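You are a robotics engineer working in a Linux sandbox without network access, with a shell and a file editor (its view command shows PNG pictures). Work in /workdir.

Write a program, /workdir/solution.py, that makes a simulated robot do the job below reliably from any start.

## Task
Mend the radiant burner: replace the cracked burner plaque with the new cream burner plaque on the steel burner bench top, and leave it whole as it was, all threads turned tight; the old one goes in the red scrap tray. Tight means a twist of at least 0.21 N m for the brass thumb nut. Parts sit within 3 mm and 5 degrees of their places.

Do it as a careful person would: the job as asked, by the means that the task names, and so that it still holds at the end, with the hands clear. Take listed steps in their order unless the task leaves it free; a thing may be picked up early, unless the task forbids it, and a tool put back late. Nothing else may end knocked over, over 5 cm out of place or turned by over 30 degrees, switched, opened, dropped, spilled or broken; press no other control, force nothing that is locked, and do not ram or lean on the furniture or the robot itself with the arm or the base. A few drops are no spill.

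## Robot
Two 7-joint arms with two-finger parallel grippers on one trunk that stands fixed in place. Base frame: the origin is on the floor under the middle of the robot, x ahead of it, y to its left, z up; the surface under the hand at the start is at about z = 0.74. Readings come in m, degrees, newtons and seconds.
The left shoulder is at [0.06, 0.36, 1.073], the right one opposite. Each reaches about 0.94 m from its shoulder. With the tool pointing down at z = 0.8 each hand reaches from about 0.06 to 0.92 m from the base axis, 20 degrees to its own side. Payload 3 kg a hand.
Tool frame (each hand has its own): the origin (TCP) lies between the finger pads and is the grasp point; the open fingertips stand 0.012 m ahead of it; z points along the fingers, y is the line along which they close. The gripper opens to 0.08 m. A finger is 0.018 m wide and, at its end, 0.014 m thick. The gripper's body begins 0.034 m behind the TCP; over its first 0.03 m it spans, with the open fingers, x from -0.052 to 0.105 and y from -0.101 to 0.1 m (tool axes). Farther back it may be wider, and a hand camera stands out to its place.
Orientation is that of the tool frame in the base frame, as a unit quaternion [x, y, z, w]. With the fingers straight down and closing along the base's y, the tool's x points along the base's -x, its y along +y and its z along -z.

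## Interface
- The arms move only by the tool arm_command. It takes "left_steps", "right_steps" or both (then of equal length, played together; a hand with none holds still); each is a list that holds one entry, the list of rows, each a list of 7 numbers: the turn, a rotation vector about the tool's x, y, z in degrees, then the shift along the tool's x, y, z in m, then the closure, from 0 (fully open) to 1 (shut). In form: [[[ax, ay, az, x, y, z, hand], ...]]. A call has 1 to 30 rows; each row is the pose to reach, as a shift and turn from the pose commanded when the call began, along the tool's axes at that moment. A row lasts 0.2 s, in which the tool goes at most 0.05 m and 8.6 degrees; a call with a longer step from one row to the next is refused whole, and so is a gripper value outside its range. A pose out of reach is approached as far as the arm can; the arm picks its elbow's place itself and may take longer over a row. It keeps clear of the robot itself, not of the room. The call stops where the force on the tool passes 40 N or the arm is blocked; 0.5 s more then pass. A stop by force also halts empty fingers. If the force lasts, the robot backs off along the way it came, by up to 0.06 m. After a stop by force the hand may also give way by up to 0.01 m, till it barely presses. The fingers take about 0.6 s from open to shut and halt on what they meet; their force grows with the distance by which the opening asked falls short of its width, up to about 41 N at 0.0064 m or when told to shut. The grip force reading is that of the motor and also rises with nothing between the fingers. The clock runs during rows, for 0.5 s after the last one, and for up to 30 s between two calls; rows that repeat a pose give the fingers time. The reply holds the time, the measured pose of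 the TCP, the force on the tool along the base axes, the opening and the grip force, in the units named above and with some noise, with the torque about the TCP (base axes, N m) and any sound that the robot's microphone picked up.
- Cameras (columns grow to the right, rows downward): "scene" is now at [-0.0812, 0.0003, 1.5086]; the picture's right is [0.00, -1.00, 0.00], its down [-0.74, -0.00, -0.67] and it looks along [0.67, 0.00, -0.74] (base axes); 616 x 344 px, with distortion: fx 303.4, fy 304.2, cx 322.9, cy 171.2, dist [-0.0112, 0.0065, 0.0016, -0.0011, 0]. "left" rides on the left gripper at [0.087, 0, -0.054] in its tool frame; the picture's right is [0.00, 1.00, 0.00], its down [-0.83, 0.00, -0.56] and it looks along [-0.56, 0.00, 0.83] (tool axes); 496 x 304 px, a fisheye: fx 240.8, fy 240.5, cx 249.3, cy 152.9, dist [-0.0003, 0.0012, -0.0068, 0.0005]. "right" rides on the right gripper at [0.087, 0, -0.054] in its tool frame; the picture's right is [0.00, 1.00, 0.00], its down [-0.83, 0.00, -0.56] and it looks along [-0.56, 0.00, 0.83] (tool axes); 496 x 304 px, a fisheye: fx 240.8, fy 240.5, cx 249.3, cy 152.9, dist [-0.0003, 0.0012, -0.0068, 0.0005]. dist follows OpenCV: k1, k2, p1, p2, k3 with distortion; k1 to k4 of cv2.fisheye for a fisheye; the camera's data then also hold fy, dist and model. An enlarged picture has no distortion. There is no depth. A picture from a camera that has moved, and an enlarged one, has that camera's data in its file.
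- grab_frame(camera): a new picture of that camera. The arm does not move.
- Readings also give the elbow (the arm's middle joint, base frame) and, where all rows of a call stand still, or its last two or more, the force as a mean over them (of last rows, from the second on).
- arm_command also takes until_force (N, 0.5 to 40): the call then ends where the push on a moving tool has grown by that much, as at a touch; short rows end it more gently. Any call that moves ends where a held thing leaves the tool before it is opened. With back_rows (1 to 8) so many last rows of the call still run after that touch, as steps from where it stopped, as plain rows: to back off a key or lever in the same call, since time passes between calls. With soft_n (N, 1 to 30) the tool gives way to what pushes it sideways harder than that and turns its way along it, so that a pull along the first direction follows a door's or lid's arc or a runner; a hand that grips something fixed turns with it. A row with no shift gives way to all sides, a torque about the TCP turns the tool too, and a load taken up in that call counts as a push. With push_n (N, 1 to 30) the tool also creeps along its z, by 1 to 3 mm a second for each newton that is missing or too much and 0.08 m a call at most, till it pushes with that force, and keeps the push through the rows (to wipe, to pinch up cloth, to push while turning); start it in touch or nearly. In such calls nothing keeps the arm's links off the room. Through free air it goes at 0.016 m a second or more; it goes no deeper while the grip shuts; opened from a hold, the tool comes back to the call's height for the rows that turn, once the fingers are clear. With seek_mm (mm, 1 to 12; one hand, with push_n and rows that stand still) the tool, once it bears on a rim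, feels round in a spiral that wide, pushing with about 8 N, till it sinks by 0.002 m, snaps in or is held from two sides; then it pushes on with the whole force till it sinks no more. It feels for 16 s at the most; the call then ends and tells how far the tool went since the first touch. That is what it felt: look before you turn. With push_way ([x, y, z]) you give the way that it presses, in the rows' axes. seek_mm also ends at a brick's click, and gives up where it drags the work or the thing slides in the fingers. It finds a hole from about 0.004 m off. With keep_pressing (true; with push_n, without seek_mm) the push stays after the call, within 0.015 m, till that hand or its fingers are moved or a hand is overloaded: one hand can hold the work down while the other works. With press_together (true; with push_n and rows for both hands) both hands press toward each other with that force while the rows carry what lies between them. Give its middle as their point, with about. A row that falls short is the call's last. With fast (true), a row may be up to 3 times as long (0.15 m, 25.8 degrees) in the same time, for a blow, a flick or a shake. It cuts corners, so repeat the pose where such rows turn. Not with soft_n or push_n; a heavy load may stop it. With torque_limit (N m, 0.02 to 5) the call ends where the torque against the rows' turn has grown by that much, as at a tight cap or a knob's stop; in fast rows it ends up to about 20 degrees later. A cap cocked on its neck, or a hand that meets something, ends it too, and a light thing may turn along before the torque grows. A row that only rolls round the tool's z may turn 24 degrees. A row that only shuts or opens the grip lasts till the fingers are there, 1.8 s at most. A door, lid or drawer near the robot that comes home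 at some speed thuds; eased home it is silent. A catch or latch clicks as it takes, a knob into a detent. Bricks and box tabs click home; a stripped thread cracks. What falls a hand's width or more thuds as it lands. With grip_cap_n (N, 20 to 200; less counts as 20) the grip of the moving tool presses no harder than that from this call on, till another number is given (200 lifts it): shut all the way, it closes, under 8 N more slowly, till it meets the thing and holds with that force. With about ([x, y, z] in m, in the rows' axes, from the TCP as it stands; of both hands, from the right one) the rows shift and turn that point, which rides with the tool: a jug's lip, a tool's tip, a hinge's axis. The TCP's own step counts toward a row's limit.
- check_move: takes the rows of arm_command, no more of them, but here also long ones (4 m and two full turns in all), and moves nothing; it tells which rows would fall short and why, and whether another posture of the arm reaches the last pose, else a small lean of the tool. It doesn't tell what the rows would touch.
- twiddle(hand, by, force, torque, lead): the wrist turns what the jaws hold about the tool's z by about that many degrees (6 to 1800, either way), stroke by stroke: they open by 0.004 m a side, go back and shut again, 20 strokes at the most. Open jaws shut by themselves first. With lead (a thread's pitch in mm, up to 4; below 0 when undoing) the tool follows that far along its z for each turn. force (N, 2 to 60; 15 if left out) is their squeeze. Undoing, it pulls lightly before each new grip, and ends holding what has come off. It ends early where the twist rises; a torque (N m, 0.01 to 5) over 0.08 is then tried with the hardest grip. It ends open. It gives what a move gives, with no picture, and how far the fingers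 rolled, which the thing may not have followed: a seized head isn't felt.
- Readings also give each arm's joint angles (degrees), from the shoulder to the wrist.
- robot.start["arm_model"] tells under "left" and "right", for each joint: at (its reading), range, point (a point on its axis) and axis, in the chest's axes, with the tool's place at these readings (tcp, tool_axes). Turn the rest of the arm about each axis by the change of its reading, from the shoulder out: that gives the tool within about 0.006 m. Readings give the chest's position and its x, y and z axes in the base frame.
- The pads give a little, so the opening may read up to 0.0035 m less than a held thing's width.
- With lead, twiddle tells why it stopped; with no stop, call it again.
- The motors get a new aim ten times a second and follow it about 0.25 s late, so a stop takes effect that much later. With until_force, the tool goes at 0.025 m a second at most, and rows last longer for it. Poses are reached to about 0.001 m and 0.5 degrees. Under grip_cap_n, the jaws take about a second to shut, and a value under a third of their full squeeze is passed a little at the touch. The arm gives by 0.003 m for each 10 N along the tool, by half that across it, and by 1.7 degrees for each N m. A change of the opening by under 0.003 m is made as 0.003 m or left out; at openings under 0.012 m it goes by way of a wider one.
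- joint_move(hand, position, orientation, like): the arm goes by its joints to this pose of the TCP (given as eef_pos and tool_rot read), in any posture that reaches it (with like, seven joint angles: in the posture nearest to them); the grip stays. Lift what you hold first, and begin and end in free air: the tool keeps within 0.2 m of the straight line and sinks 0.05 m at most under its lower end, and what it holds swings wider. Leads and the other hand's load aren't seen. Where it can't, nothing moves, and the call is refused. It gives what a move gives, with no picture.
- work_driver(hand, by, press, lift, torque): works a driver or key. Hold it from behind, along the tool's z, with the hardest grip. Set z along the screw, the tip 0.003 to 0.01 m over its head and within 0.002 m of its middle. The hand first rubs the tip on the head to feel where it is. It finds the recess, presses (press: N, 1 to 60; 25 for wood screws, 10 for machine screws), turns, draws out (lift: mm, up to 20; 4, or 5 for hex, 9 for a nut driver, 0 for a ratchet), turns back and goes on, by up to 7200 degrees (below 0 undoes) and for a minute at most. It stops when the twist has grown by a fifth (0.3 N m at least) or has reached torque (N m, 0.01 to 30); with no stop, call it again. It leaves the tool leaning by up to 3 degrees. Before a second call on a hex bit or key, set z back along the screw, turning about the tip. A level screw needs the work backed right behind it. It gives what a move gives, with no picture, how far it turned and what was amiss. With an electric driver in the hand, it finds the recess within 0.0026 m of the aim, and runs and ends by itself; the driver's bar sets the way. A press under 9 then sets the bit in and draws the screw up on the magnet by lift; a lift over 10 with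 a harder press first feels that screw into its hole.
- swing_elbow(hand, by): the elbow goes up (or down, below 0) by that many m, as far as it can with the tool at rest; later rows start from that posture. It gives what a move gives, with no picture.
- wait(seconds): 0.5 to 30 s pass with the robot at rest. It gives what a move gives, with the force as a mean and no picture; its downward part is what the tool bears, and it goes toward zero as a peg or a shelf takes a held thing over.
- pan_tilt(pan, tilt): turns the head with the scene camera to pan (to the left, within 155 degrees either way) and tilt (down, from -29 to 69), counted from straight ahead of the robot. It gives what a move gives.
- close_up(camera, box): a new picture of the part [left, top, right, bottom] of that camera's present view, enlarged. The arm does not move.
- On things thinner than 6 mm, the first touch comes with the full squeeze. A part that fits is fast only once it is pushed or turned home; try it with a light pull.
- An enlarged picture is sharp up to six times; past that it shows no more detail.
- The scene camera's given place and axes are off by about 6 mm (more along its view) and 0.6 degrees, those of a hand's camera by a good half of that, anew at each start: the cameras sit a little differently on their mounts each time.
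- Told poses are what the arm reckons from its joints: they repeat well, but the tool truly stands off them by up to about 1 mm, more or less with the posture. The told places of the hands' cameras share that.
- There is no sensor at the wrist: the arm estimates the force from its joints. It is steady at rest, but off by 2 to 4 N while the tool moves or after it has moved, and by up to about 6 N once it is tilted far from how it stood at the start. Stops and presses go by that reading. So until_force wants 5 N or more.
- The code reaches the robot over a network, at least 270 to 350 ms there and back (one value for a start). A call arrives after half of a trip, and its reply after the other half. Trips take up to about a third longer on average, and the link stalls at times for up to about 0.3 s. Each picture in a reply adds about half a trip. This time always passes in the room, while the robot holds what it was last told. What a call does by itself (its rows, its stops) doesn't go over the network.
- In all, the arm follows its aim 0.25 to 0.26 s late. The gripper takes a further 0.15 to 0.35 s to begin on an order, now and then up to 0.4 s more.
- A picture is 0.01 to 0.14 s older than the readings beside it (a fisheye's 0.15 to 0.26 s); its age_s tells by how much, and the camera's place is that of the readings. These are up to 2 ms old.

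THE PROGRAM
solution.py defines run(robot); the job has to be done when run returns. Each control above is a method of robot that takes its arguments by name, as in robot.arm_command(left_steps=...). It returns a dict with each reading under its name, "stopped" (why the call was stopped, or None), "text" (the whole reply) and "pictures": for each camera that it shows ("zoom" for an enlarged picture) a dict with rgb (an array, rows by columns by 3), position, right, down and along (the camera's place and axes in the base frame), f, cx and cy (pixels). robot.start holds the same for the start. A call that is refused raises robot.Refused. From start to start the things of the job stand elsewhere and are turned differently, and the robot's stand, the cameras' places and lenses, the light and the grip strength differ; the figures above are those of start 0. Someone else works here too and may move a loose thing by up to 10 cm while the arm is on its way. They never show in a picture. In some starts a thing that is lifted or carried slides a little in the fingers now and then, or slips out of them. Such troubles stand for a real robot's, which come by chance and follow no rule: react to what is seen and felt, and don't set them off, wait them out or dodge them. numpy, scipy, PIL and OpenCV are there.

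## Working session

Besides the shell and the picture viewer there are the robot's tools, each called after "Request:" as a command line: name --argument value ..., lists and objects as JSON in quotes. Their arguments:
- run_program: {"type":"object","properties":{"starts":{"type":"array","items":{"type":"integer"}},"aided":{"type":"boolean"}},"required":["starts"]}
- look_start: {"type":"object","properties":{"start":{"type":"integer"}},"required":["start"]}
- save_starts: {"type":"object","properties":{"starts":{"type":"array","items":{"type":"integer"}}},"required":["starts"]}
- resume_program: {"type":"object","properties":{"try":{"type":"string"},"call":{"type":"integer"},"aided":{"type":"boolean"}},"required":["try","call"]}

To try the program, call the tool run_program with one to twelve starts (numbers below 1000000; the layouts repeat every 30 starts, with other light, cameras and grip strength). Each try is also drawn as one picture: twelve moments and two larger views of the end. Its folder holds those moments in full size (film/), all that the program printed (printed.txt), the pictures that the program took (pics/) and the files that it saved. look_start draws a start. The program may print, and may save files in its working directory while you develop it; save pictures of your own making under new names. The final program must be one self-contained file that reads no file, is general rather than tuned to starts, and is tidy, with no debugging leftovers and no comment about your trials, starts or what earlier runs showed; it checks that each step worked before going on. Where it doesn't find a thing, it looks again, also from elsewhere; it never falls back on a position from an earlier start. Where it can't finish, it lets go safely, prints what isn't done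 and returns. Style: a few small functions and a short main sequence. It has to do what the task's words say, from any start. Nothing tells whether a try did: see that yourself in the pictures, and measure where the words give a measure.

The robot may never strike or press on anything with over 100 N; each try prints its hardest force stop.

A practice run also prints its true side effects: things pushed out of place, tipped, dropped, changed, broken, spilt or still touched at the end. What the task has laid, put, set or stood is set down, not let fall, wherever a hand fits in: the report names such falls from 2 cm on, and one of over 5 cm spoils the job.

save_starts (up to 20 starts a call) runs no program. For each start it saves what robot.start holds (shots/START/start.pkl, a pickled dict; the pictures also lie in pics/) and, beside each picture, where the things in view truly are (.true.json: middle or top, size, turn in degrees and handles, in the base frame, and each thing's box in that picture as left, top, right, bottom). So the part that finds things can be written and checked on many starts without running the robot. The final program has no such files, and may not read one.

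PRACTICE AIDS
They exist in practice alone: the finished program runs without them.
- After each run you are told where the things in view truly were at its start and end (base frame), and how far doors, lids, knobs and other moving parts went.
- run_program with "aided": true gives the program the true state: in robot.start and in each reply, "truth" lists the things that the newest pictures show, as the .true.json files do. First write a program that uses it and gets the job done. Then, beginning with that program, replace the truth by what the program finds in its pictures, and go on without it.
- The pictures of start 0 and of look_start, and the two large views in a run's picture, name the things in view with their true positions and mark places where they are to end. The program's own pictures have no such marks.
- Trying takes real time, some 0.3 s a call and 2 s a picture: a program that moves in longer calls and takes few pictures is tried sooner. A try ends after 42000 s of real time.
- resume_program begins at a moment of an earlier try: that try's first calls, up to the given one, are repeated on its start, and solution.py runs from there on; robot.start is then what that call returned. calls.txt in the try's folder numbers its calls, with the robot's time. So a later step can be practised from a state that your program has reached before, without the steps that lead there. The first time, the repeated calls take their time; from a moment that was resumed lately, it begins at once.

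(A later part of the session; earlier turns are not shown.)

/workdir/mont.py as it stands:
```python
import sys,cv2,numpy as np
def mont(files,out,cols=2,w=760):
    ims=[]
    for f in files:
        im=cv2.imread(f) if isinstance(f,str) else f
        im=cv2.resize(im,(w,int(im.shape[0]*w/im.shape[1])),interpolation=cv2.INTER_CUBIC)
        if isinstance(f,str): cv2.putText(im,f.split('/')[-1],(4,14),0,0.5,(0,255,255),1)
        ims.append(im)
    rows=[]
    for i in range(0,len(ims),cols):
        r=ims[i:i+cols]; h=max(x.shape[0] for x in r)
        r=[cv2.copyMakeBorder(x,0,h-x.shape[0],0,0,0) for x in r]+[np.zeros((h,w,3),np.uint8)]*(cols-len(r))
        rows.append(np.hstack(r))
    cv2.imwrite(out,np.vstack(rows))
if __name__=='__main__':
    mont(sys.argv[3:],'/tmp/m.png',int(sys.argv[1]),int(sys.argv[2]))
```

```bash
cd /workdir && cat src/c_see.py src/d_hand.py
```

```text
# ---------------------------------------------------------------- seeing

def camera_pose(picture):
    at = pose(1000 * np.array(picture['position']))
    at[:3, :3] = np.column_stack([picture[axis] for axis in ('right', 'down', 'along')])
    return at


def log_colour(picture):
    return np.log(picture['rgb'].astype(np.float32) + 10)


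def bench_colour(picture):
    return np.median(log_colour(picture).reshape(-1, 3), axis=0)


class View:
    """An enlarged picture with its edges, whose directions are kept as squared complex numbers."""

    def __init__(self, picture, grey, mount=np.eye(4)):
        self.told = camera_pose(picture)
        self.camera = self.told @ mount
        self.f, self.centre = picture['f'], complex(picture['cx'], picture['cy'])
        self.colour = cv2.GaussianBlur(log_colour(picture) - grey, (0, 0), 1)
        dx, dy = (cv2.Sobel(self.colour, -1, *order) for order in ((1, 0), (0, 1)))
        power = (dx * dx + dy * dy).sum(2)
        self.edges = ((dx + 1j * dy) ** 2).sum(2) / (cv2.dilate(power, np.ones((7, 7))) + 6 * np.median(power) + 1e-6)

    def pixels(self, points):
        p = (points - where(self.camera)) @ self.camera[:3, :3]
        return self.centre + self.f * (p[..., 0] + 1j * p[..., 1]) / np.maximum(p[..., 2], 1)

    def shows(self, px):
        height, width = self.edges.shape
        return (px.real > 0) & (px.imag > 0) & (px.real < width - 1) & (px.imag < height - 1)

    def read(self, image, px):
        height, width = self.edges.shape
        return image[np.clip(px.imag + 0.5, 0, height - 1).astype(int), np.clip(px.real + 0.5, 0, width - 1).astype(int)]

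    def scale(self, points):
        """Pixels to the millimetre at these points."""
        return self.f / np.maximum((points - where(self.camera)) @ self.camera[:3, 2], 30)

    def tint(self, weights, points):
        sigma = 3 * self.scale(points.reshape(-1, 3)[:100]).mean()
        return self.read(cv2.GaussianBlur(self.colour @ weights, (0, 0), sigma), self.pixels(points))

    def blank(self, things):
        """Forgets the edges in the parts of the picture that these things fill."""
        mask = np.zeros(self.edges.shape, np.uint8)
        for thing in things:
            px = self.pixels(place(thing.at, thing.shape.body))
            cv2.fillConvexPoly(mask, cv2.convexHull(np.int32(np.c_[px.real, px.imag])), 1)
        self.edges[cv2.dilate(mask, np.ones((5, 5))) > 0] = 0

    def project(self, edges, poses):
        """The pixels, unit normals and visibility of edge samples."""
        eye = where(inv(poses) @ self.camera)
        a, b = (eye @ edges[:, k:k + 3].T > (edges[:, :3] * edges[:, k:k + 3]).sum(1) for k in (6, 9))
        px = self.pixels(place(poses, edges[:, :3]))
        normal = 1j * (self.pixels(place(poses, edges[:, :3] + edges[:, 3:6])) - px)
        return px, normal / (abs(normal) + 1e-9) + 1e-9, (a | b) & ~(a & b & (edges[:, 12] > 0)) & self.shows(px)

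    def rough(self, edges, poses, blur):
        """For each of many poses: how well its samples lie on edges to within the blur, and how many show."""
        sigma = max(blur * self.scale(where(poses)).mean(), 1)
        real, imag = (cv2.GaussianBlur(part.copy(), (0, 0), sigma) for part in (self.edges.real, self.edges.imag))
        soft, sums = 2 * sigma * (real + 1j * imag), []
        for some in np.array_split(poses, len(poses) // 300 + 1):
            px, normal, seen = self.project(edges, some)
            sums.append([(np.tanh((self.read(soft, px) * normal.conj() ** 2).real) * seen).sum(1), seen.sum(1)])
        return np.hstack(sums)

    def match(self, edges, at, reach):
        """The visible samples, their normals, the pixels of the edges within reach of them, and their weights."""
        px, normal, seen = self.project(edges, at)
        points, px, normal = edges[seen, :3], px[seen, None], normal[seen, None]
        sigma = np.maximum(reach * self.scale(place(at, points)), 1.2)[:, None]
        span = np.ceil(2.5 * sigma.max(initial=1))
        steps = np.arange(-span, span + 1)
        weight = np.maximum((self.read(self.edges, px + normal * steps) / normal ** 2).real, 0) ** 3
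        weight *= np.exp(-0.5 * (steps / sigma) ** 2)
        total = weight.sum(1) + 1e-9
        return points, normal[:, 0], px[:, 0] + normal[:, 0] * (weight @ steps) / total, np.minimum(total, 1)


def refine(edges, views, start, play):
    """Pulls a pose onto the pictures' edges. Returns it with the share of its samples that found one."""
    step = np.zeros(6)
    for reach in np.repeat([1.3, 0.8, 0.5, 0.4], 4):
        poses = nudged(start, (step + 0.01 * np.eye(7, 6, -1)) * play)
        errors, weights = [], []
        for view in views:
            points, normal, target, weight = view.match(edges, poses[0], reach)
            errors.append(((view.pixels(place(poses, points)) - target) / normal).real)
            weights.append(weight)
        error, weight = np.hstack(errors), np.hstack(weights)
        slope = (error[1:] - error[0]) / 0.01
        step -= np.linalg.solve(slope * weight @ slope.T + 10 * np.eye(6), slope * weight @ error[0] + 10 * step)
    return nudged(start, step * play), weight.sum() / max(len(weight), 0.15 * len(edges) * len(views))


def search(thing, views, seeds, play, blur=2):
    """The best fit of a thing that can be reached from the seed poses, and its support."""
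    few = RANDOM.permutation(thing.edges)[:120]

    def score(poses, blur):
        total, count = sum(view.rough(few, poses.reshape(-1, 4, 4), blur) for view in views)
        return (total / np.maximum(count, 0.15 * len(few) * len(views))).reshape(poses.shape[:-2])

    for view in views if thing.shape.tint else ():
        weights, least = thing.shape.tint
        seeds = seeds[view.tint(np.float32(weights), place(seeds, np.array(thing.shape.marks))).min(1) > least]
        if not len(seeds):
            return None, 0
    seeds = seeds[np.argsort(-score(seeds[:150000], blur))[:60]]
    for share in (1, 1, 0.7, 0.7, 0.5, 0.35):
        trials = nudged(seeds[:, None], RANDOM.normal(size=(len(seeds), 30, 6)) * play * share * np.linspace(0, 1.5, 30)[:, None])
        scores = score(trials, blur * share)
        seeds = trials[np.arange(len(seeds)), scores.argmax(1)][np.argsort(-scores.max(1))]
    return max((refine(thing.edges, views, seed, play) for seed in seeds[:6]), key=lambda fit: fit[1])


class Relief:
    """The height of whatever stands on the bench, in cells of 2 mm, widened by a margin."""

    def __init__(self, things, margin):
        self.top = np.full((700, 1000), BENCH, np.float32)
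        for thing in things:
            points = place(thing.at, thing.shape.body)
            np.maximum.at(self.top, self.cells(points), np.float32(points[:, 2]))
        self.top = cv2.dilate(self.top, cv2.getStructuringElement(cv2.MORPH_ELLIPSE, (margin // 2 * 2 + 1,) * 2))

    @staticmethod
    def cells(points):
        return np.clip(points[..., 0] / 2, 0, 699).astype(int), np.clip(points[..., 1] / 2 + 500, 0, 999).astype(int)

    def rise(self, poses, points):
        """How far each pose has to be raised for the points to clear everything."""
        placed = (place(some, points) for some in np.array_split(poses, len(poses) // 200 + 1))
        return np.hstack([(self.top[self.cells(p)] - p[..., 2]).max(1) for p in placed])

    def lay(self, poses, points):
        return raised(poses, self.rise(poses, points))


# ---------------------------------------------------------------- moving

OPEN, SHUT = 80, 0
BACK = pose(-25 * Z)
GRIPPER = np.vstack([
    solid([(-30, 30, -101, 101, -120, -39), (-30, 30, -60, 60, -39, -34), (-52, -30, -45, 45, -120, -45),
           (30, 98, -20, 20, -68, -47), (30, 112, -20, 20, -110, -68)], 8),
    solid([(-70, 50, -55, 55, -300, -95)], 25)])
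FINGER = solid([(-9, 9, 0, 15, 6, 12), (-9, 9, 0, 20, -10, 6), (-9, 9, 0, 27, -34, -10)], 6)


def gripper(opening):
    finger = FINGER + opening / 2 * Y
    return np.vstack([GRIPPER, finger, finger * [1, -1, 1]])


class Hand:
    def __init__(self, robot, side, sign):
        self.robot, self.side, self.sign = robot, side, sign
        self.shoulder = np.array([60, 360 * sign])
        self.home = pose([420, 520 * sign, 1000]) @ DOWN
        self.opening, self.held, self.grip = OPEN, None, None
        self.read(robot.start)
        self.lens = robot.start['pictures'][side]
        self.camera, self.mount = inv(self.at) @ camera_pose(self.lens), np.eye(4)
        self.grey = bench_colour(self.lens)

    def read(self, reply):
        turn = Rotation.from_quat(reply[self.side + '_tool_rot']).as_rotvec(degrees=True)
        self.at = pose(1000 * np.array(reply[self.side + '_eef_pos']), turn)
        self.width = 1000 * reply[self.side + '_width']

    def heading(self, points):
        return np.degrees(np.arctan2(points[..., 1] - self.shoulder[1], points[..., 0] - self.shoulder[0]))

    def yaw(self, poses):
        """The tool's turn about the vertical, counted the way the wrist can reach it."""
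        yaw = np.degrees(np.arctan2(-poses[..., 1, 0] - poses[..., 0, 1], poses[..., 1, 1] - poses[..., 0, 0]))
        middle = self.heading(where(poses)) - 45 * self.sign
        return middle + (yaw - middle + 180) % 360 - 180

    def strain(self, poses):
        """How awkward these tool poses are for the arm; infinite beyond its range."""
        reach = length((where(poses) - 207 * poses[..., :3, 2])[..., :2] - self.shoulder)
        twist = self.yaw(poses) - self.heading(where(poses))
        lean = np.degrees(np.arccos(np.clip(-poses[..., 2, 2], -1, 1)))
        cost = (reach / 600) ** 6 + (300 / reach) ** 4 + abs(twist) / 90 + lean / 5
        return np.where((reach < 800) & (abs(twist + 45 * self.sign) < 155) & (lean < 56), cost, np.inf)

    def sweep(self, start, end, step, bow=0):
        """Poses from start to end, bowed towards the robot by that much."""
        roll = (self.yaw(start) - self.yaw(end)) * Z
        move = inv(start) @ end @ pose(turn=-roll)
        shift, swing = where(move), turn_of(move)
        t = np.linspace(0, 1, 2 + int(max((length(shift) + 2 * bow) / step, (length(swing) + length(roll)) / 7.5)))[:, None]
        return pose(-bow * np.sin(np.pi * t) * X) @ start @ pose(t * shift, t * swing) @ pose(turn=t * roll)

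    def rows(self, moves):
        closure = np.full(len(moves), 1 - self.opening / OPEN)
        return {self.side + '_steps': [np.c_[turn_of(moves), where(moves) / 1000, closure].tolist()]}

    def send(self, moves, **options):
        """Plays poses given in the tool's axes. Tells whether they were played to the end."""
        reply = self.robot.arm_command(**self.rows(moves), **options)
        self.read(reply)
        if self.held:
            self.held.at = self.at @ inv(self.grip.tool)
            if self.width < 0.6 * self.grip.width:
                name, self.held = self.held.name, None
                raise Mishap(f'the {name} slipped out of the fingers')
        return not reply['stopped']

    def reaches(self, *targets):
        ends = [self.at, *targets]
        legs = [self.sweep(start, end, 10) for start, end in zip(ends, targets)]
        path = np.vstack([leg[np.linspace(0, len(leg) - 1, 7).astype(int)[1:]] for leg in legs])
        return 'every row is in reach' in self.robot.check_move(**self.rows(inv(self.at) @ path))['text']

    def follow(self, path, **options):
        path = np.vstack([path[1:], path[-1:]])
        return all(self.send(inv(self.at) @ some, **options) for some in np.array_split(path, len(path) // 21 + 1))

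    def go(self, target, step=25):
        if not self.follow(self.sweep(self.at, target, step)) or length(where(self.at) - where(target)) > 8:
            raise Mishap(f'the {self.side} arm did not get where it should')

    def feel(self, target, step=3, force=7):
        """Goes towards a pose till the tool touches something. Returns how far it stays short of it."""
        self.follow(self.sweep(self.at, target, step), until_force=force)
        return length(where(self.at) - where(target))

    def settle(self, target):
        self.go(target)
        for _ in range(5):
            error = inv(self.at) @ target
            if length(where(error)) < 0.25 and length(turn_of(error)) < 0.12:
                break
            self.send(pose([0.6 * where(error)] * 2, 0.6 * turn_of(error)))

    def jaws(self, opening):
        self.opening = opening
        if opening > SHUT:
            self.held = None
        self.send(spun(Z, 0, 0))

    def screw(self, by, step=24, **options):
        """Rolls the wrist, following the thread while the jaws are shut."""
        turns = np.outer(np.linspace(0, by, int(np.ceil(abs(by) / step)) + 1), Z)
        return self.send(pose(turns * PITCH / 360 * (self.opening == SHUT), turns), **options)

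    def view(self, point, radius):
        """An enlarged picture of what lies round a point."""
        p = place(inv(self.at @ self.camera @ self.mount), point[None])[0]
        middle = [self.lens['cx'], self.lens['cy']] + self.lens['f'] * np.arctan2(length(p[:2]), p[2]) * p[:2] / length(p[:2])
        half = self.lens['f'] * np.arctan(radius / length(p))
        size = np.array(self.lens['rgb'].shape[1::-1])
        box = np.r_[np.clip(middle - half, 0, size - 40), np.clip(middle + half, 40, size)].astype(int)
        return View(self.robot.close_up(camera=self.side, box=box.tolist())['pictures']['zoom'], self.grey, self.mount)
```

```bash
cd /workdir && cat src/e_bench.py
```

```text
Plan = namedtuple('Plan', 'cost hand grip take goal')


class Bench:
    """The hands, the things they know of, and how to find and move them."""

    def __init__(self, robot):
        self.robot, self.things = robot, []
        self.hands = [Hand(robot, 'right', -1), Hand(robot, 'left', 1)]

    def relief(self, margin, without=None):
        return Relief([thing for thing in self.things if thing is not without], margin)

    def nearest_hand(self, point):
        return min(self.hands, key=lambda hand: length(point[:2] - hand.shoulder))

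    def cross(self, hand, target, opening):
        """Up, across at the least height that clears everything, and down."""
        relief, points = self.relief(16, hand.held), gripper(OPEN)
        if hand.held:
            points = np.vstack([points, place(inv(hand.grip.tool), hand.held.edges[:, :3])])
        routes = {bow: hand.sweep(hand.at, target, 25, bow) for bow in (0, 80, 160)}
        for route in routes.values():
            route[:, 2, 3] = route[:, 2, 3].max()
            route[:, 2, 3] += max(0, relief.rise(route, points).max() + 18)
        route = routes[min(routes, key=lambda bow: routes[bow][0, 2, 3] + bow / 4)]
        if route[0, 2, 3] > hand.at[2, 3] + 3:
            hand.go(route[0])
        hand.opening = opening
        if not hand.follow(route):
            raise Mishap(f'something is in the way of the {hand.side} arm')
        if route[0, 2, 3] > target[2, 3] + 3:
            hand.go(target)

    def make_room(self, hand=None):
        for other in self.hands:
            if other is not hand and length(where(other.at) - where(other.home)) > 10:
                self.cross(other, other.home, OPEN)

    def travel(self, hand, target, opening):
        self.make_room(hand)
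        self.cross(hand, target, opening)

    def let_go(self):
        """Lowers whatever the jaws hold till it rests, and draws the hands back from it."""
        for hand in self.hands:
            if hand.opening == SHUT and hand.width > 2:
                hand.held = None
                hand.feel(raised(hand.at, BENCH + 12 - hand.at[2, 3]))
                hand.jaws(min(hand.width + 10, OPEN))
            if hand.at[2, 3] < BENCH + 120:
                hand.feel(hand.at @ BACK, force=15)

    # ------------------------------------------------------------ finding

    def overview(self, pan=0):
        self.make_room()
        self.robot.pan_tilt(pan=pan, tilt=49)
        height, width = self.robot.start['pictures']['scene']['rgb'].shape[:2]
        picture = self.robot.close_up(camera='scene', box=[(width - height) // 2, 0, (width + height) // 2, height])['pictures']['zoom']
        return View(picture, bench_colour(picture))

    def look(self, hand, point, radius, twist, aside=0):
        """A picture of what lies round a point, with the wrist at that twist and the hand that far aside."""
        away = max(140, 1.7 * radius)
        tool = pose(point + aside, (hand.heading(point) + twist) * Z) @ DOWN
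        tool = tool @ pose(away * np.array([0.47, 0, -0.88]) - where(hand.camera))
        out = tool[:2, 3] - hand.shoulder
        tool[:2, 3] = hand.shoulder + out * np.clip(length(out), 300, 760) / length(out)
        self.travel(hand, raised(tool, max(0, self.relief(16).rise(tool[None], gripper(OPEN))[0] + 18)), OPEN)
        return hand.view(point, radius)

    def inspect(self, thing, hand=None, slack=15):
        """Measures a thing from two sides. Tells whether it is about where it was thought to be."""
        hand, twist = hand or self.nearest_hand(where(thing.at)), RANDOM.uniform(-25, 25)
        views = [self.look(hand, where(thing.at), thing.radius + slack + 5, twist + side) for side in (-45, 45)]
        at, support = search(thing, views, scatter(thing.at, thing.play(slack, 3, 2), 8000), thing.play(1.5, 1.5, 1.5))
        if support > thing.shape.sure:
            thing.at = at
        return support > thing.shape.sure

    def guesses(self, thing):
        """Poses that a lost thing may have, from ever farther round its last place."""
        last, relief = thing.at, self.relief(0, thing)
        yaw = np.degrees(np.arctan2(last[1, 0], last[0, 0]))
        middle = np.r_[where(last)[:2], BENCH + 20]

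        def seeds(centre, spread, tumble, count=300000):
            spin = yaw + 180 * RANDOM.uniform(-1, 1, count) ** 3
            tips = tumble * RANDOM.uniform(-180, 180, (count, 3)) * RANDOM.permuted(np.tile([1, 0.1], (count, 1)), axis=1)[:, [0, 1, 0]] * [1, 1, 0]
            poses = scatter(pose(centre), [spread, spread, 0, 0, 0, 0], count) @ spun(Z, *spin) @ pose(turn=tips)
            return relief.lay(poses, RANDOM.permutation(thing.edges)[:80, :3])

        def near(centre, twists):
            views = [self.look(self.nearest_hand(centre), centre, 160, twist) for twist in twists]
            for tumble in (0, 1):
                yield search(thing, views, seeds(centre, 150, tumble), thing.play(2, 2, 2), 3)

        yield from near(middle, (-45, 45))
        yield from near(middle, (-105, 105))
        view = self.overview()
        view.blank(other for other in self.things if other is not thing)
        for tumble in (0, 1):
            at, support = search(thing, [view], seeds(middle, 400, tumble), thing.play(3, 0, 2), 3)
            if support:
                yield from near(where(at), (-45, 45))
        for step in place(spun(Z, *range(0, 360, 60)), 200 * X[None])[:, 0]:
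            yield from near(middle + step, (-45, 45))

    def locate(self, thing):
        if self.inspect(thing):
            return
        for at, support in self.guesses(thing):
            if support > 0.6 * thing.shape.sure:
                thing.at = at
                if self.inspect(thing, slack=8):
                    return
        raise Unfinished(f'the {thing.name} is nowhere to be seen')

    def calibrate(self, hand, nut):
        """Works out how a hand's camera sits on its mount, from views all round a seated nut."""
        height, sights = nut.at[2, 3], []

        def misses(x):
            mount, errors = pose(3 * x[:3], 0.3 * x[3:6]), [x[:6]]
            for told, seen in sights:
                p = place(inv(told @ mount), np.array([[*x[6:], height]]))[0]
                errors += [(p * length(seen) / length(p) - seen) / 0.2, [(length(p) - length(seen)) / 1.5]]
            return np.concatenate(errors)

        for k, twist in enumerate(np.linspace(-105, 105, 9)):
            view = self.look(hand, where(nut.at), 45 if len(sights) < 2 else 25, twist, place(spun(Z, 140 * k)[0], np.array([[35, 0, k % 2 * 30]]))[0])
            at, support = search(nut, [view], scatter(nut.at, nut.play(28, 6, 0), 20000), nut.play(1.5, 1.5, 0))
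            if support > nut.shape.sure:
                sights.append((view.told, where(inv(view.camera) @ at)))
                fit = least_squares(misses, np.r_[np.zeros(6), where(at)[:2]], loss='soft_l1', f_scale=2)
                hand.mount, nut.at = pose(3 * fit.x[:3], 0.3 * fit.x[3:6]), pose([*fit.x[6:], height])
        return len(sights) >= 6 and np.median(abs(fit.fun)) < 2

    # ------------------------------------------------------------ carrying

    def plan(self, thing, goals, near):
        """The easiest way to take a thing to any of the goal poses, or None."""
        relief, plans = self.relief(2, thing), []

        def easiest(hand, grip, poses, cost):
            cost = cost + hand.strain(poses @ grip.tool) + RANDOM.uniform(0, 0.1, len(poses))
            order = [k for k in np.argsort(cost)[:100] if cost[k] < np.inf]
            rise = relief.rise(poses[order] @ grip.tool, gripper(grip.width + 10)) if order else []
            return next(((cost[k], poses[k]) for k, needed in zip(order, rise) if needed < 0.5), (np.inf, None))

        for hand in self.hands:
            for grip in thing.shape.grips:
                taking, take = easiest(hand, grip, thing.at @ thing.shape.twins, grip.cost)
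                if take is not None:
                    turning = abs(hand.yaw(goals @ grip.tool) - hand.yaw(take @ grip.tool)) / 60
                    putting, goal = easiest(hand, grip, goals, turning + length(where(goals) - near) / 40)
                    plans += [] if goal is None else [Plan(taking + putting, hand, grip, take, goal)]
        for plan in sorted(plans, key=lambda plan: plan.cost)[:20]:
            self.make_room(plan.hand)
            take, put = plan.take @ plan.grip.tool, plan.goal @ plan.grip.tool
            if plan.hand.reaches(raised(take, 50), take, raised(take, 50), raised(put, 50), put):
                return plan
        return None

    def plan_rest(self, thing, near):
        """A way to set a thing down on free bench near a point, as nearly upright as can be."""
        burner, relief = self.things[0], self.relief(24, thing)
        x, y = np.mgrid[-400:401:20, -320:-60:20].reshape(2, -1)
        spots = burner.at @ pose(np.c_[x, y, 0 * x])
        for rests in thing.shape.rests:
            lying = (spun(Z, *range(0, 360, 15))[:, None] @ rests).reshape(-1, 4, 4)
            lying = raised(lying, -place(lying, thing.edges[:, :3])[..., 2].min(1))
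            goals = (spots[:, None] @ lying).reshape(-1, 4, 4)
            plan = self.plan(thing, goals[relief.rise(goals, thing.edges[::2, :3]) < 0.5], near)
            if plan:
                return plan
        raise Mishap(f'there is no way to take hold of the {thing.name}')

    def pick_up(self, hand, thing, grip):
        self.travel(hand, thing.at @ grip.tool @ BACK, grip.width + 10)
        view = hand.view(where(thing.at), min(thing.radius + 15, 90))
        at, support = search(thing, [view], scatter(thing.at, thing.play(3, 0, 0), 500), thing.play(1, 0.1, 0.1))
        if support < 0.6 * thing.shape.sure:
            raise Mishap(f'the {thing.name} is no longer where it was')
        hand.settle(at @ grip.tool @ BACK)
        if hand.feel(at @ grip.tool, force=8) > 3:
            raise Mishap(f'the fingers do not get round the {thing.name}')
        hand.jaws(SHUT)
        if abs(hand.width - grip.width) > 3.5:
            raise Mishap(f'the fingers have not got the {thing.name}')
        offset = where(inv(at @ grip.tool) @ hand.at) * [1, 0, 1]
        hand.held, hand.grip = thing, grip._replace(tool=grip.tool @ pose(offset))
        lifted = raised(hand.at, 22)
        if hand.feel(lifted, 5, 18) > 5:
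            raise Mishap(f'the {thing.name} does not come free')

    def put_down(self, hand, goal):
        """Lowers the held thing into a pose by feel. Tells whether it got there."""
        thing = hand.held
        self.travel(hand, raised(goal @ hand.grip.tool, 38), SHUT)
        view = hand.view(where(thing.at) + 0.3 * min(thing.radius, 100) * hand.at[:3, 0], min(thing.radius + 15, 75))
        at, support = search(thing, [view], scatter(raised(thing.at, -7), thing.play(0.5, 9, 0.5), 1000), thing.play(0.3, 2, 0.5))
        if support > 0.6 * thing.shape.sure:
            hand.grip = hand.grip._replace(tool=inv(at) @ hand.at)
        entry = self.relief(2, thing).rise(goal[None], thing.edges[:, :3])[0] + 4
        for attempt in range(4):
            target = scatter(goal, thing.play(0.8 * (attempt > 0), 0, 0), 1)[0] @ hand.grip.tool
            hand.settle(raised(target, entry))
            if hand.feel(raised(target, -4), 2) > 6.5:
                hand.send(spun(Z, 0, 0, 0), push_n=6, seek_mm=3, push_way=(-hand.at[2, :3]).tolist())
                hand.feel(raised(hand.at, target[2, 3] - 4 - hand.at[2, 3]), 2)
            if thing.at[2, 3] < goal[2, 3] + 2.5:
                return True
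            hand.feel(raised(hand.at, target[2, 3] + entry - hand.at[2, 3]), force=15)
        return False

    def carry(self, thing, plan):
        """Takes a thing to its goal, or back to where it lay if it will not go in."""
        hand, thing.at = plan.hand, plan.take
        self.pick_up(hand, thing, plan.grip)
        if not (self.put_down(hand, plan.goal) or self.put_down(hand, plan.take)):
            raise Mishap(f'the {thing.name} cannot be set down')
        hand.jaws(plan.grip.width + 10)
        hand.go(hand.at @ BACK, 10)
```

```bash
cd /workdir && cat src/f_job.py; cat dev.py mk.sh lib.py
```

```text
# ---------------------------------------------------------------- the job
# Each step looks first. It returns True if it finds its work done, and else works towards it.

class Job(Bench):
    def seat(self, along, height):
        """The pose of a place on the line between the studs."""
        a, b = (where(stud.at) for stud in self.studs)
        x, y, _ = b + (a - b) * (along - STUDS[1]) / (STUDS[0] - STUDS[1])
        return pose([x, y, BENCH + height], np.degrees(np.arctan2(a[1] - b[1], a[0] - b[0])) * Z)

    def spot(self, view, name, shape, at, spread):
        thing = Thing(name, shape)
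        thing.at, support = search(thing, [view], scatter(at, spread, 600000), thing.play(3, 0, 0), 3)
        if support < 0.7 * shape.sure:
            raise Mishap(f'the {name} does not show')
        view.blank([thing])
        self.things.append(thing)
        return thing

    def survey(self):
        self.things = []
        view = self.overview(next(self.pans))
        middle, facing = np.array([600, 0, BENCH]), -90 * Z
        burner = self.spot(view, 'burner', BURNER, pose(middle, facing), [350, 480, 0, 0, 0, 60])
        self.studs = [Thing('stud', STUD, burner.at @ pose([x, 0, STUD_TIP])) for x in STUDS]
        self.nuts = [Thing('thumb nut', NUT, self.seat(x, NUT_TIGHT)) for x in STUDS]
        self.frame = Thing('frame', FRAME, self.seat(0, FRAME_SEAT))
        plaques = [Thing('plaque', PLAQUE, self.seat(x, PLAQUE_SEAT)) for x in POCKETS]
        cracked = np.argmin(view.tint(np.float32(CREAM[0]), np.array([where(plaque.at) + 9 * Z for plaque in plaques])))
        self.pocket = POCKETS[cracked]
        self.old = plaques[cracked] = Thing('cracked plaque', PLAQUE._replace(tint=DARK), plaques[cracked].at)
        self.things += [*self.studs, *self.nuts, self.frame, *plaques]
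        view.blank(self.things)
        self.spot(view, 'leaflet', LEAFLET, burner.at @ pose(150 * Y), [100, 250, 0, 0, 0, 25])
        self.tray = self.spot(view, 'scrap tray', TRAY, pose(middle), [350, 480, 0, 0, 0, 90])
        self.new = self.spot(view, 'new plaque', PLAQUE, pose(middle + 9 * Z), [350, 480, 0, 0, 0, 90])
        return True

    def take_bearings(self):
        """Calibrates the hands' cameras, and corrects the survey by where they see the nuts."""
        for hand in self.hands:
            if not self.calibrate(hand, min(self.nuts, key=lambda nut: length(where(nut.at)[:2] - hand.shoulder))):
                return False
        if not all(self.inspect(nut, slack=25) for nut in self.nuts):
            return False
        for stud, nut in zip(self.studs, self.nuts):
            stud.at = pose(where(nut.at) + (STUD_TIP - NUT_TIGHT) * Z)
        correction = self.seat(0, 0) @ inv(self.things[0].at)
        for thing in self.things:
            if thing not in self.studs + self.nuts:
                thing.at = correction @ thing.at
        return True

    def straddle(self, nut, yaw):
        """Puts the open fingers of the nearer hand round a nut that is on its stud."""
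        hand = self.nearest_hand(where(nut.at))
        target = pose(where(nut.at) + 3 * Z, (hand.heading(where(nut.at)) + yaw) * Z) @ DOWN
        self.travel(hand, target @ BACK, 40)
        hand.settle(target @ BACK)
        if hand.feel(target, force=8) > 3:
            raise Mishap('the fingers do not get round the thumb nut')
        hand.settle(target)
        return hand

    def stroke(self, hand, by, **options):
        """Grips the nut, turns it, lets go and swings back. Tells whether the turn went all the way."""
        start = hand.yaw(hand.at)
        hand.jaws(SHUT)
        if abs(hand.width - 27) > 3.5:
            raise Mishap('the fingers have not got the thumb nut')
        free = hand.screw(by, **options)
        hand.jaws(38)
        hand.screw(hand.yaw(hand.at) - start)
        return free

    def unscrew(self, nut):
        self.locate(nut)
        if length(where(nut.at)[:2] - where(self.studs[self.nuts.index(nut)].at)[:2]) > 5:
            return True
        hand = self.straddle(nut, -84)
        for _ in range(2 + max(0, round((BENCH + NUT_LOOSE - nut.at[2, 3]) / PITCH * 360 / 168))):
            self.stroke(hand, -168)
        hand.jaws(SHUT)
        start = hand.at
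        free = hand.feel(raised(start, 6), 1.5, 8) < 1.5
        hand.feel(start)
        hand.jaws(38)
        hand.go(hand.at @ BACK, 10)
        nut.at = pose([*where(nut.at)[:2], start[2, 3] - 3])
        return free

    def park(self, thing, near):
        self.locate(thing)
        if thing.tilt() < 5 and place(thing.at, thing.edges[:, :3])[:, 2].min() < BENCH + 2.5:
            return True
        self.carry(thing, self.plan_rest(thing, place(self.things[0].at, np.array([near]))[0]))
        return False

    def scrap(self, thing):
        self.locate(self.tray)
        self.locate(thing)
        if (abs(where(inv(self.tray.at) @ thing.at)) < [55, 40, 36]).all():
            return True
        goals = (pose([*where(self.tray.at)[:2], BENCH + 13]) @ pose(turn=turn_of(self.tray.at) * Z) @ spun(Z, 90, 80, 100, 0, 15, -15))
        goals = (goals[:, None] @ thing.shape.twins).reshape(-1, 4, 4)
        self.carry(thing, self.plan(thing, goals, where(self.tray.at)) or self.plan_rest(thing, where(self.tray.at)))
        return False

    def fit(self, thing, along, height, sink=0):
        self.locate(thing)
        seat = self.seat(along, height)
        miss = where(thing.at) - where(seat)
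        if length(miss[:2]) < 3 and -2 - sink < miss[2] < 2 and thing.tilt() < 4:
            return True
        plan = self.plan(thing, seat @ thing.shape.twins, where(seat))
        if plan:
            for stud in self.studs:
                if length(where(stud.at) - where(seat)) < 200:
                    self.inspect(stud, plan.hand, 4) or self.inspect(stud, plan.hand, 12)
            plan = plan._replace(goal=self.seat(along, height) @ inv(seat) @ plan.goal)
        self.carry(thing, plan or self.plan_rest(thing, where(seat)))
        return False

    def tighten(self, nut, along):
        if not self.fit(nut, along, NUT_LOOSE, NUT_LOOSE - NUT_TIGHT):
            return False
        hand = self.straddle(nut, 84)
        for _ in range(4 + max(0, round((nut.at[2, 3] - BENCH - NUT_TIGHT) / PITCH * 360 / 168))):
            if not self.stroke(hand, 168, torque_limit=0.3):
                break
        tight = not self.stroke(hand, 60, step=4, torque_limit=0.3)
        nut.at = pose([*where(nut.at)[:2], hand.at[2, 3] - 3])
        hand.go(hand.at @ BACK, 10)
        return tight and self.inspect(nut) and nut.at[2, 3] < BENCH + NUT_TIGHT + 1.5

    def persist(self, step):
        for _ in range(10):
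            try:
                if step():
                    return
            except (Mishap, self.robot.Refused) as mishap:
                print(f'Trying again: {mishap}.')
                self.let_go()
        raise Unfinished('it failed ten times')


def run(robot):
    job = Job(robot)
    job.pans = iter([0, 15, -15] * 4)
    steps = [
        ('find the things', job.survey),
        ('measure the burner', job.take_bearings),
        ('undo the first nut', lambda: job.unscrew(job.nuts[0])),
        ('set the first nut aside', lambda: job.park(job.nuts[0], [250, -110, 0])),
        ('undo the second nut', lambda: job.unscrew(job.nuts[1])),
        ('set the second nut aside', lambda: job.park(job.nuts[1], [-270, -110, 0])),
        ('lift the frame off', lambda: job.park(job.frame, [-job.pocket / 2, -150, 0])),
        ('put the cracked plaque in the tray', lambda: job.scrap(job.old)),
        ('fit the new plaque', lambda: job.fit(job.new, job.pocket, PLAQUE_SEAT)),
        ('put the frame back', lambda: job.fit(job.frame, 0, FRAME_SEAT)),
        ('tighten the first nut', lambda: job.tighten(job.nuts[0], STUDS[0])),
        ('tighten the second nut', lambda: job.tighten(job.nuts[1], STUDS[1]))]
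    try:
        while steps:
            job.persist(steps[0][1])
            steps.pop(0)
        print('The burner is mended.')
    except Unfinished as why:
        print(f'Stopped because {why}. Not done: ' + '; '.join(name for name, _ in steps) + '.')
    job.persist(lambda: job.make_room() or True)


# ======== development wrapper
import builtins, pickle, time, traceback, os
class D: n=0; reply=None; truth={}; robot=None; clock=0; save=True; t0=time.time()
def print(*a):
    with open('log.txt','a') as f: builtins.print('%6.1f'%D.clock,*a,file=f)
def r1(x,k=1): return str(np.round(np.array(x,float),k).tolist()).replace(' ','')
def yaw_of(at): return np.degrees(np.arctan2(at[1,0],at[0,0]))
class Spy:
    def __init__(s,robot): s.r=robot; s.start=robot.start; s.Refused=robot.Refused
    def __getattr__(s,k):
        def f(**kw):
            try: r=getattr(s.r,k)(**kw)
            except s.Refused as e: print('REFUSED',k,e); raise
            D.clock=r.get('clock',D.clock); D.reply=r
            if r.get('truth'): D.truth=r['truth']
            o={a:b for a,b in kw.items() if 'steps' not in a}
            extra=[l for l in r['text'].split('\n') if not l.startswith(('chest','head','left_','right_','clock','left joints','right joints','stops so'))]
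            if k=='arm_command':
                side='left' if 'left_steps' in kw else 'right'
                with open('moves.txt','a') as g: builtins.print('%6.1f'%D.clock,side[0],len(kw[side+'_steps'][0]),o,r1(1000*np.array(r[side+'_eef_pos'])),r[side+'_tool_rot'],r[side+'_width'],r[side+'_contact_force'],r[side+'_wrist_torque'],r1(r[side+'_joint angles'],0),extra,file=g)
                if extra and not (len(extra)==1 and ('until_force' in o) and 'touch' in extra[0]): print('   |',side[0],o,r1(1000*np.array(r[side+'_eef_pos'])),' / '.join(extra)[:260])
            if k=='check_move' and 'every row is in reach' not in r['text']: print('   check:',r['text'][:200].replace('\n',' '))
            return r
        return f
_View=View.__init__
def vinit(s,picture,grey,mount=np.eye(4)):
    _View(s,picture,grey,mount); s.raw=(picture,grey,mount)
View.__init__=vinit
_search=search
KEY={'thumb nut':'nut','frame':'frame','cracked plaque':'cracked','new plaque':'cream','scrap tray':'tray','burner':'frame','stud':'body'}
def true_of(thing,at):
    out=[]
    for t in D.truth or []:
        if KEY.get(thing.name,'??') in t['name']:
            c=1000*np.array(t.get('centre',t.get('top')),float); R=pose(turn=t['yaw']*Z)[:3,:3]
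            if thing.name=='stud': out+=[(c+R@[36+x,0,38.5],t) for x in (162,-162)]
            else: out.append((c-at[:3,:3]@{'thumb nut':[0,0,-3],'frame':[0,0,15.5],'scrap tray':[0,0,4],'burner':[0,0,73.5]}.get(thing.name,[0,0,0]),t))
    return min(out,key=lambda o:length(o[0]-where(at))) if out else (None,None)
def search(thing,views,seeds,play,blur=2):
    import sys; t0=time.time(); at,s=_search(thing,views,seeds,play,blur); D.n+=1; who=sys._getframe(1).f_code.co_name
    msg='none'
    if at is not None:
        c,t=true_of(thing,at)
        msg='%s yaw %.1f tilt %.1f'%(r1(where(at)),yaw_of(at),np.degrees(np.arccos(np.clip(at[2,2],-1,1))))
        if t: msg+=' | err %s yaw %s tilt %s'%(r1(where(at)-c),t['yaw'],t.get('tilt'))
    print('  S%03d'%D.n,who,thing.name,'%.2f'%s,msg,'%.0fs'%(time.time()-t0))
    if D.save: pickle.dump(dict(name=thing.name,who=who,views=[v.raw for v in views],at=at,s=s,was=thing.at,truth=D.truth,things=[(t.name,t.at) for t in D.job.things]),open('s%03d.pkl'%D.n,'wb'))
    return at,s
def wrap(cls,name,after):
    f=getattr(cls,name)
    def g(s,*a,**k):
        r=f(s,*a,**k); after(s,r,*a,**k); return r
    setattr(cls,name,g)
wrap(Bench,'__init__',lambda s,r,*a:setattr(D,'job',s))
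wrap(Bench,'calibrate',lambda s,r,h,n:print('CAL',h.side,r,r1(where(h.mount),2),r1(turn_of(h.mount),2)))
wrap(Bench,'plan',lambda s,p,t,*a:print('PLAN',t.name,p and ('%.1f %s take %s yaw %.0f lean %.0f put %s yaw %.0f lean %.0f'%(p.cost,p.hand.side,*[v for q in (p.take@p.grip.tool,p.goal@p.grip.tool) for v in (r1(where(q),0),p.hand.yaw(q),np.degrees(np.arccos(np.clip(-q[2,2],-1,1))))]))))
wrap(Bench,'pick_up',lambda s,r,h,t,g:print('PICKED',t.name,'w %.1f'%h.width))
wrap(Bench,'put_down',lambda s,r,h,goal:print('PUT',r,r1(where(h.held.at)-where(goal))))
for _n in ('unscrew','park','scrap','fit','tighten'): wrap(Job,_n,lambda s,r,t,*a,_n=_n:print('STEP',_n,t.name,r,'real %.0f'%(time.time()-D.t0)))
_run=run
def run(robot):
    try: _run(Spy(robot))
    except Exception: print(traceback.format_exc())
    builtins.print(''.join(l for l in open('log.txt') if any(k in l for k in ('Trying','Stopped','mended','Error')))[-700:])
#!/bin/sh
# mk.sh [extra dev files]: builds solution.py
cd /workdir; cat src/[a-z]_*.py "$@" > solution.py; python -c "compile(open('/workdir/solution.py').read(),'s','exec')"; wc -l solution.py
import glob,pickle,time
exec(''.join(open(f).read() for f in sorted(glob.glob('/workdir/src/[a-z]_*.py'))))
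from mont import mont
def load(f): return pickle.load(open(f,'rb'))
def draw(pic,view,pairs,tag='',k=2):
    im=cv2.resize(pic['rgb'][...,::-1].copy(),None,fx=k,fy=k,interpolation=cv2.INTER_CUBIC)
    for edges,at in pairs:
        if at is None: continue
        px,n,seen=view.project(edges,at); w=view.match(edges,at,0.4)[3]
        for p,q,ww in zip(px[seen],n[seen],w):
            a=(p+0.5+0.5j)*k-0.5-0.5j; t=1j*q*2
            cv2.line(im,(int((a-t).real*16),int((a-t).imag*16)),(int((a+t).real*16),int((a+t).imag*16)),(0,255,0) if ww>0.5 else (255,0,255),1,cv2.LINE_AA,4)
    cv2.putText(im,tag,(6,28),0,0.8,(0,255,255),2)
    return im
def truth(d,key,near=None):
    ts=[t for t in d['truth'] if key in t['name']]
    c=lambda t:1000*np.array(t.get('centre',t.get('top')))
    t=ts[0] if near is None else min(ts,key=lambda t:length(c(t)[:2]-near[:2]))
    return c(t),t['yaw'],t.get('tilt',0)
def yaw_of(at): return np.degrees(np.arctan2(at[1,0],at[0,0]))
```

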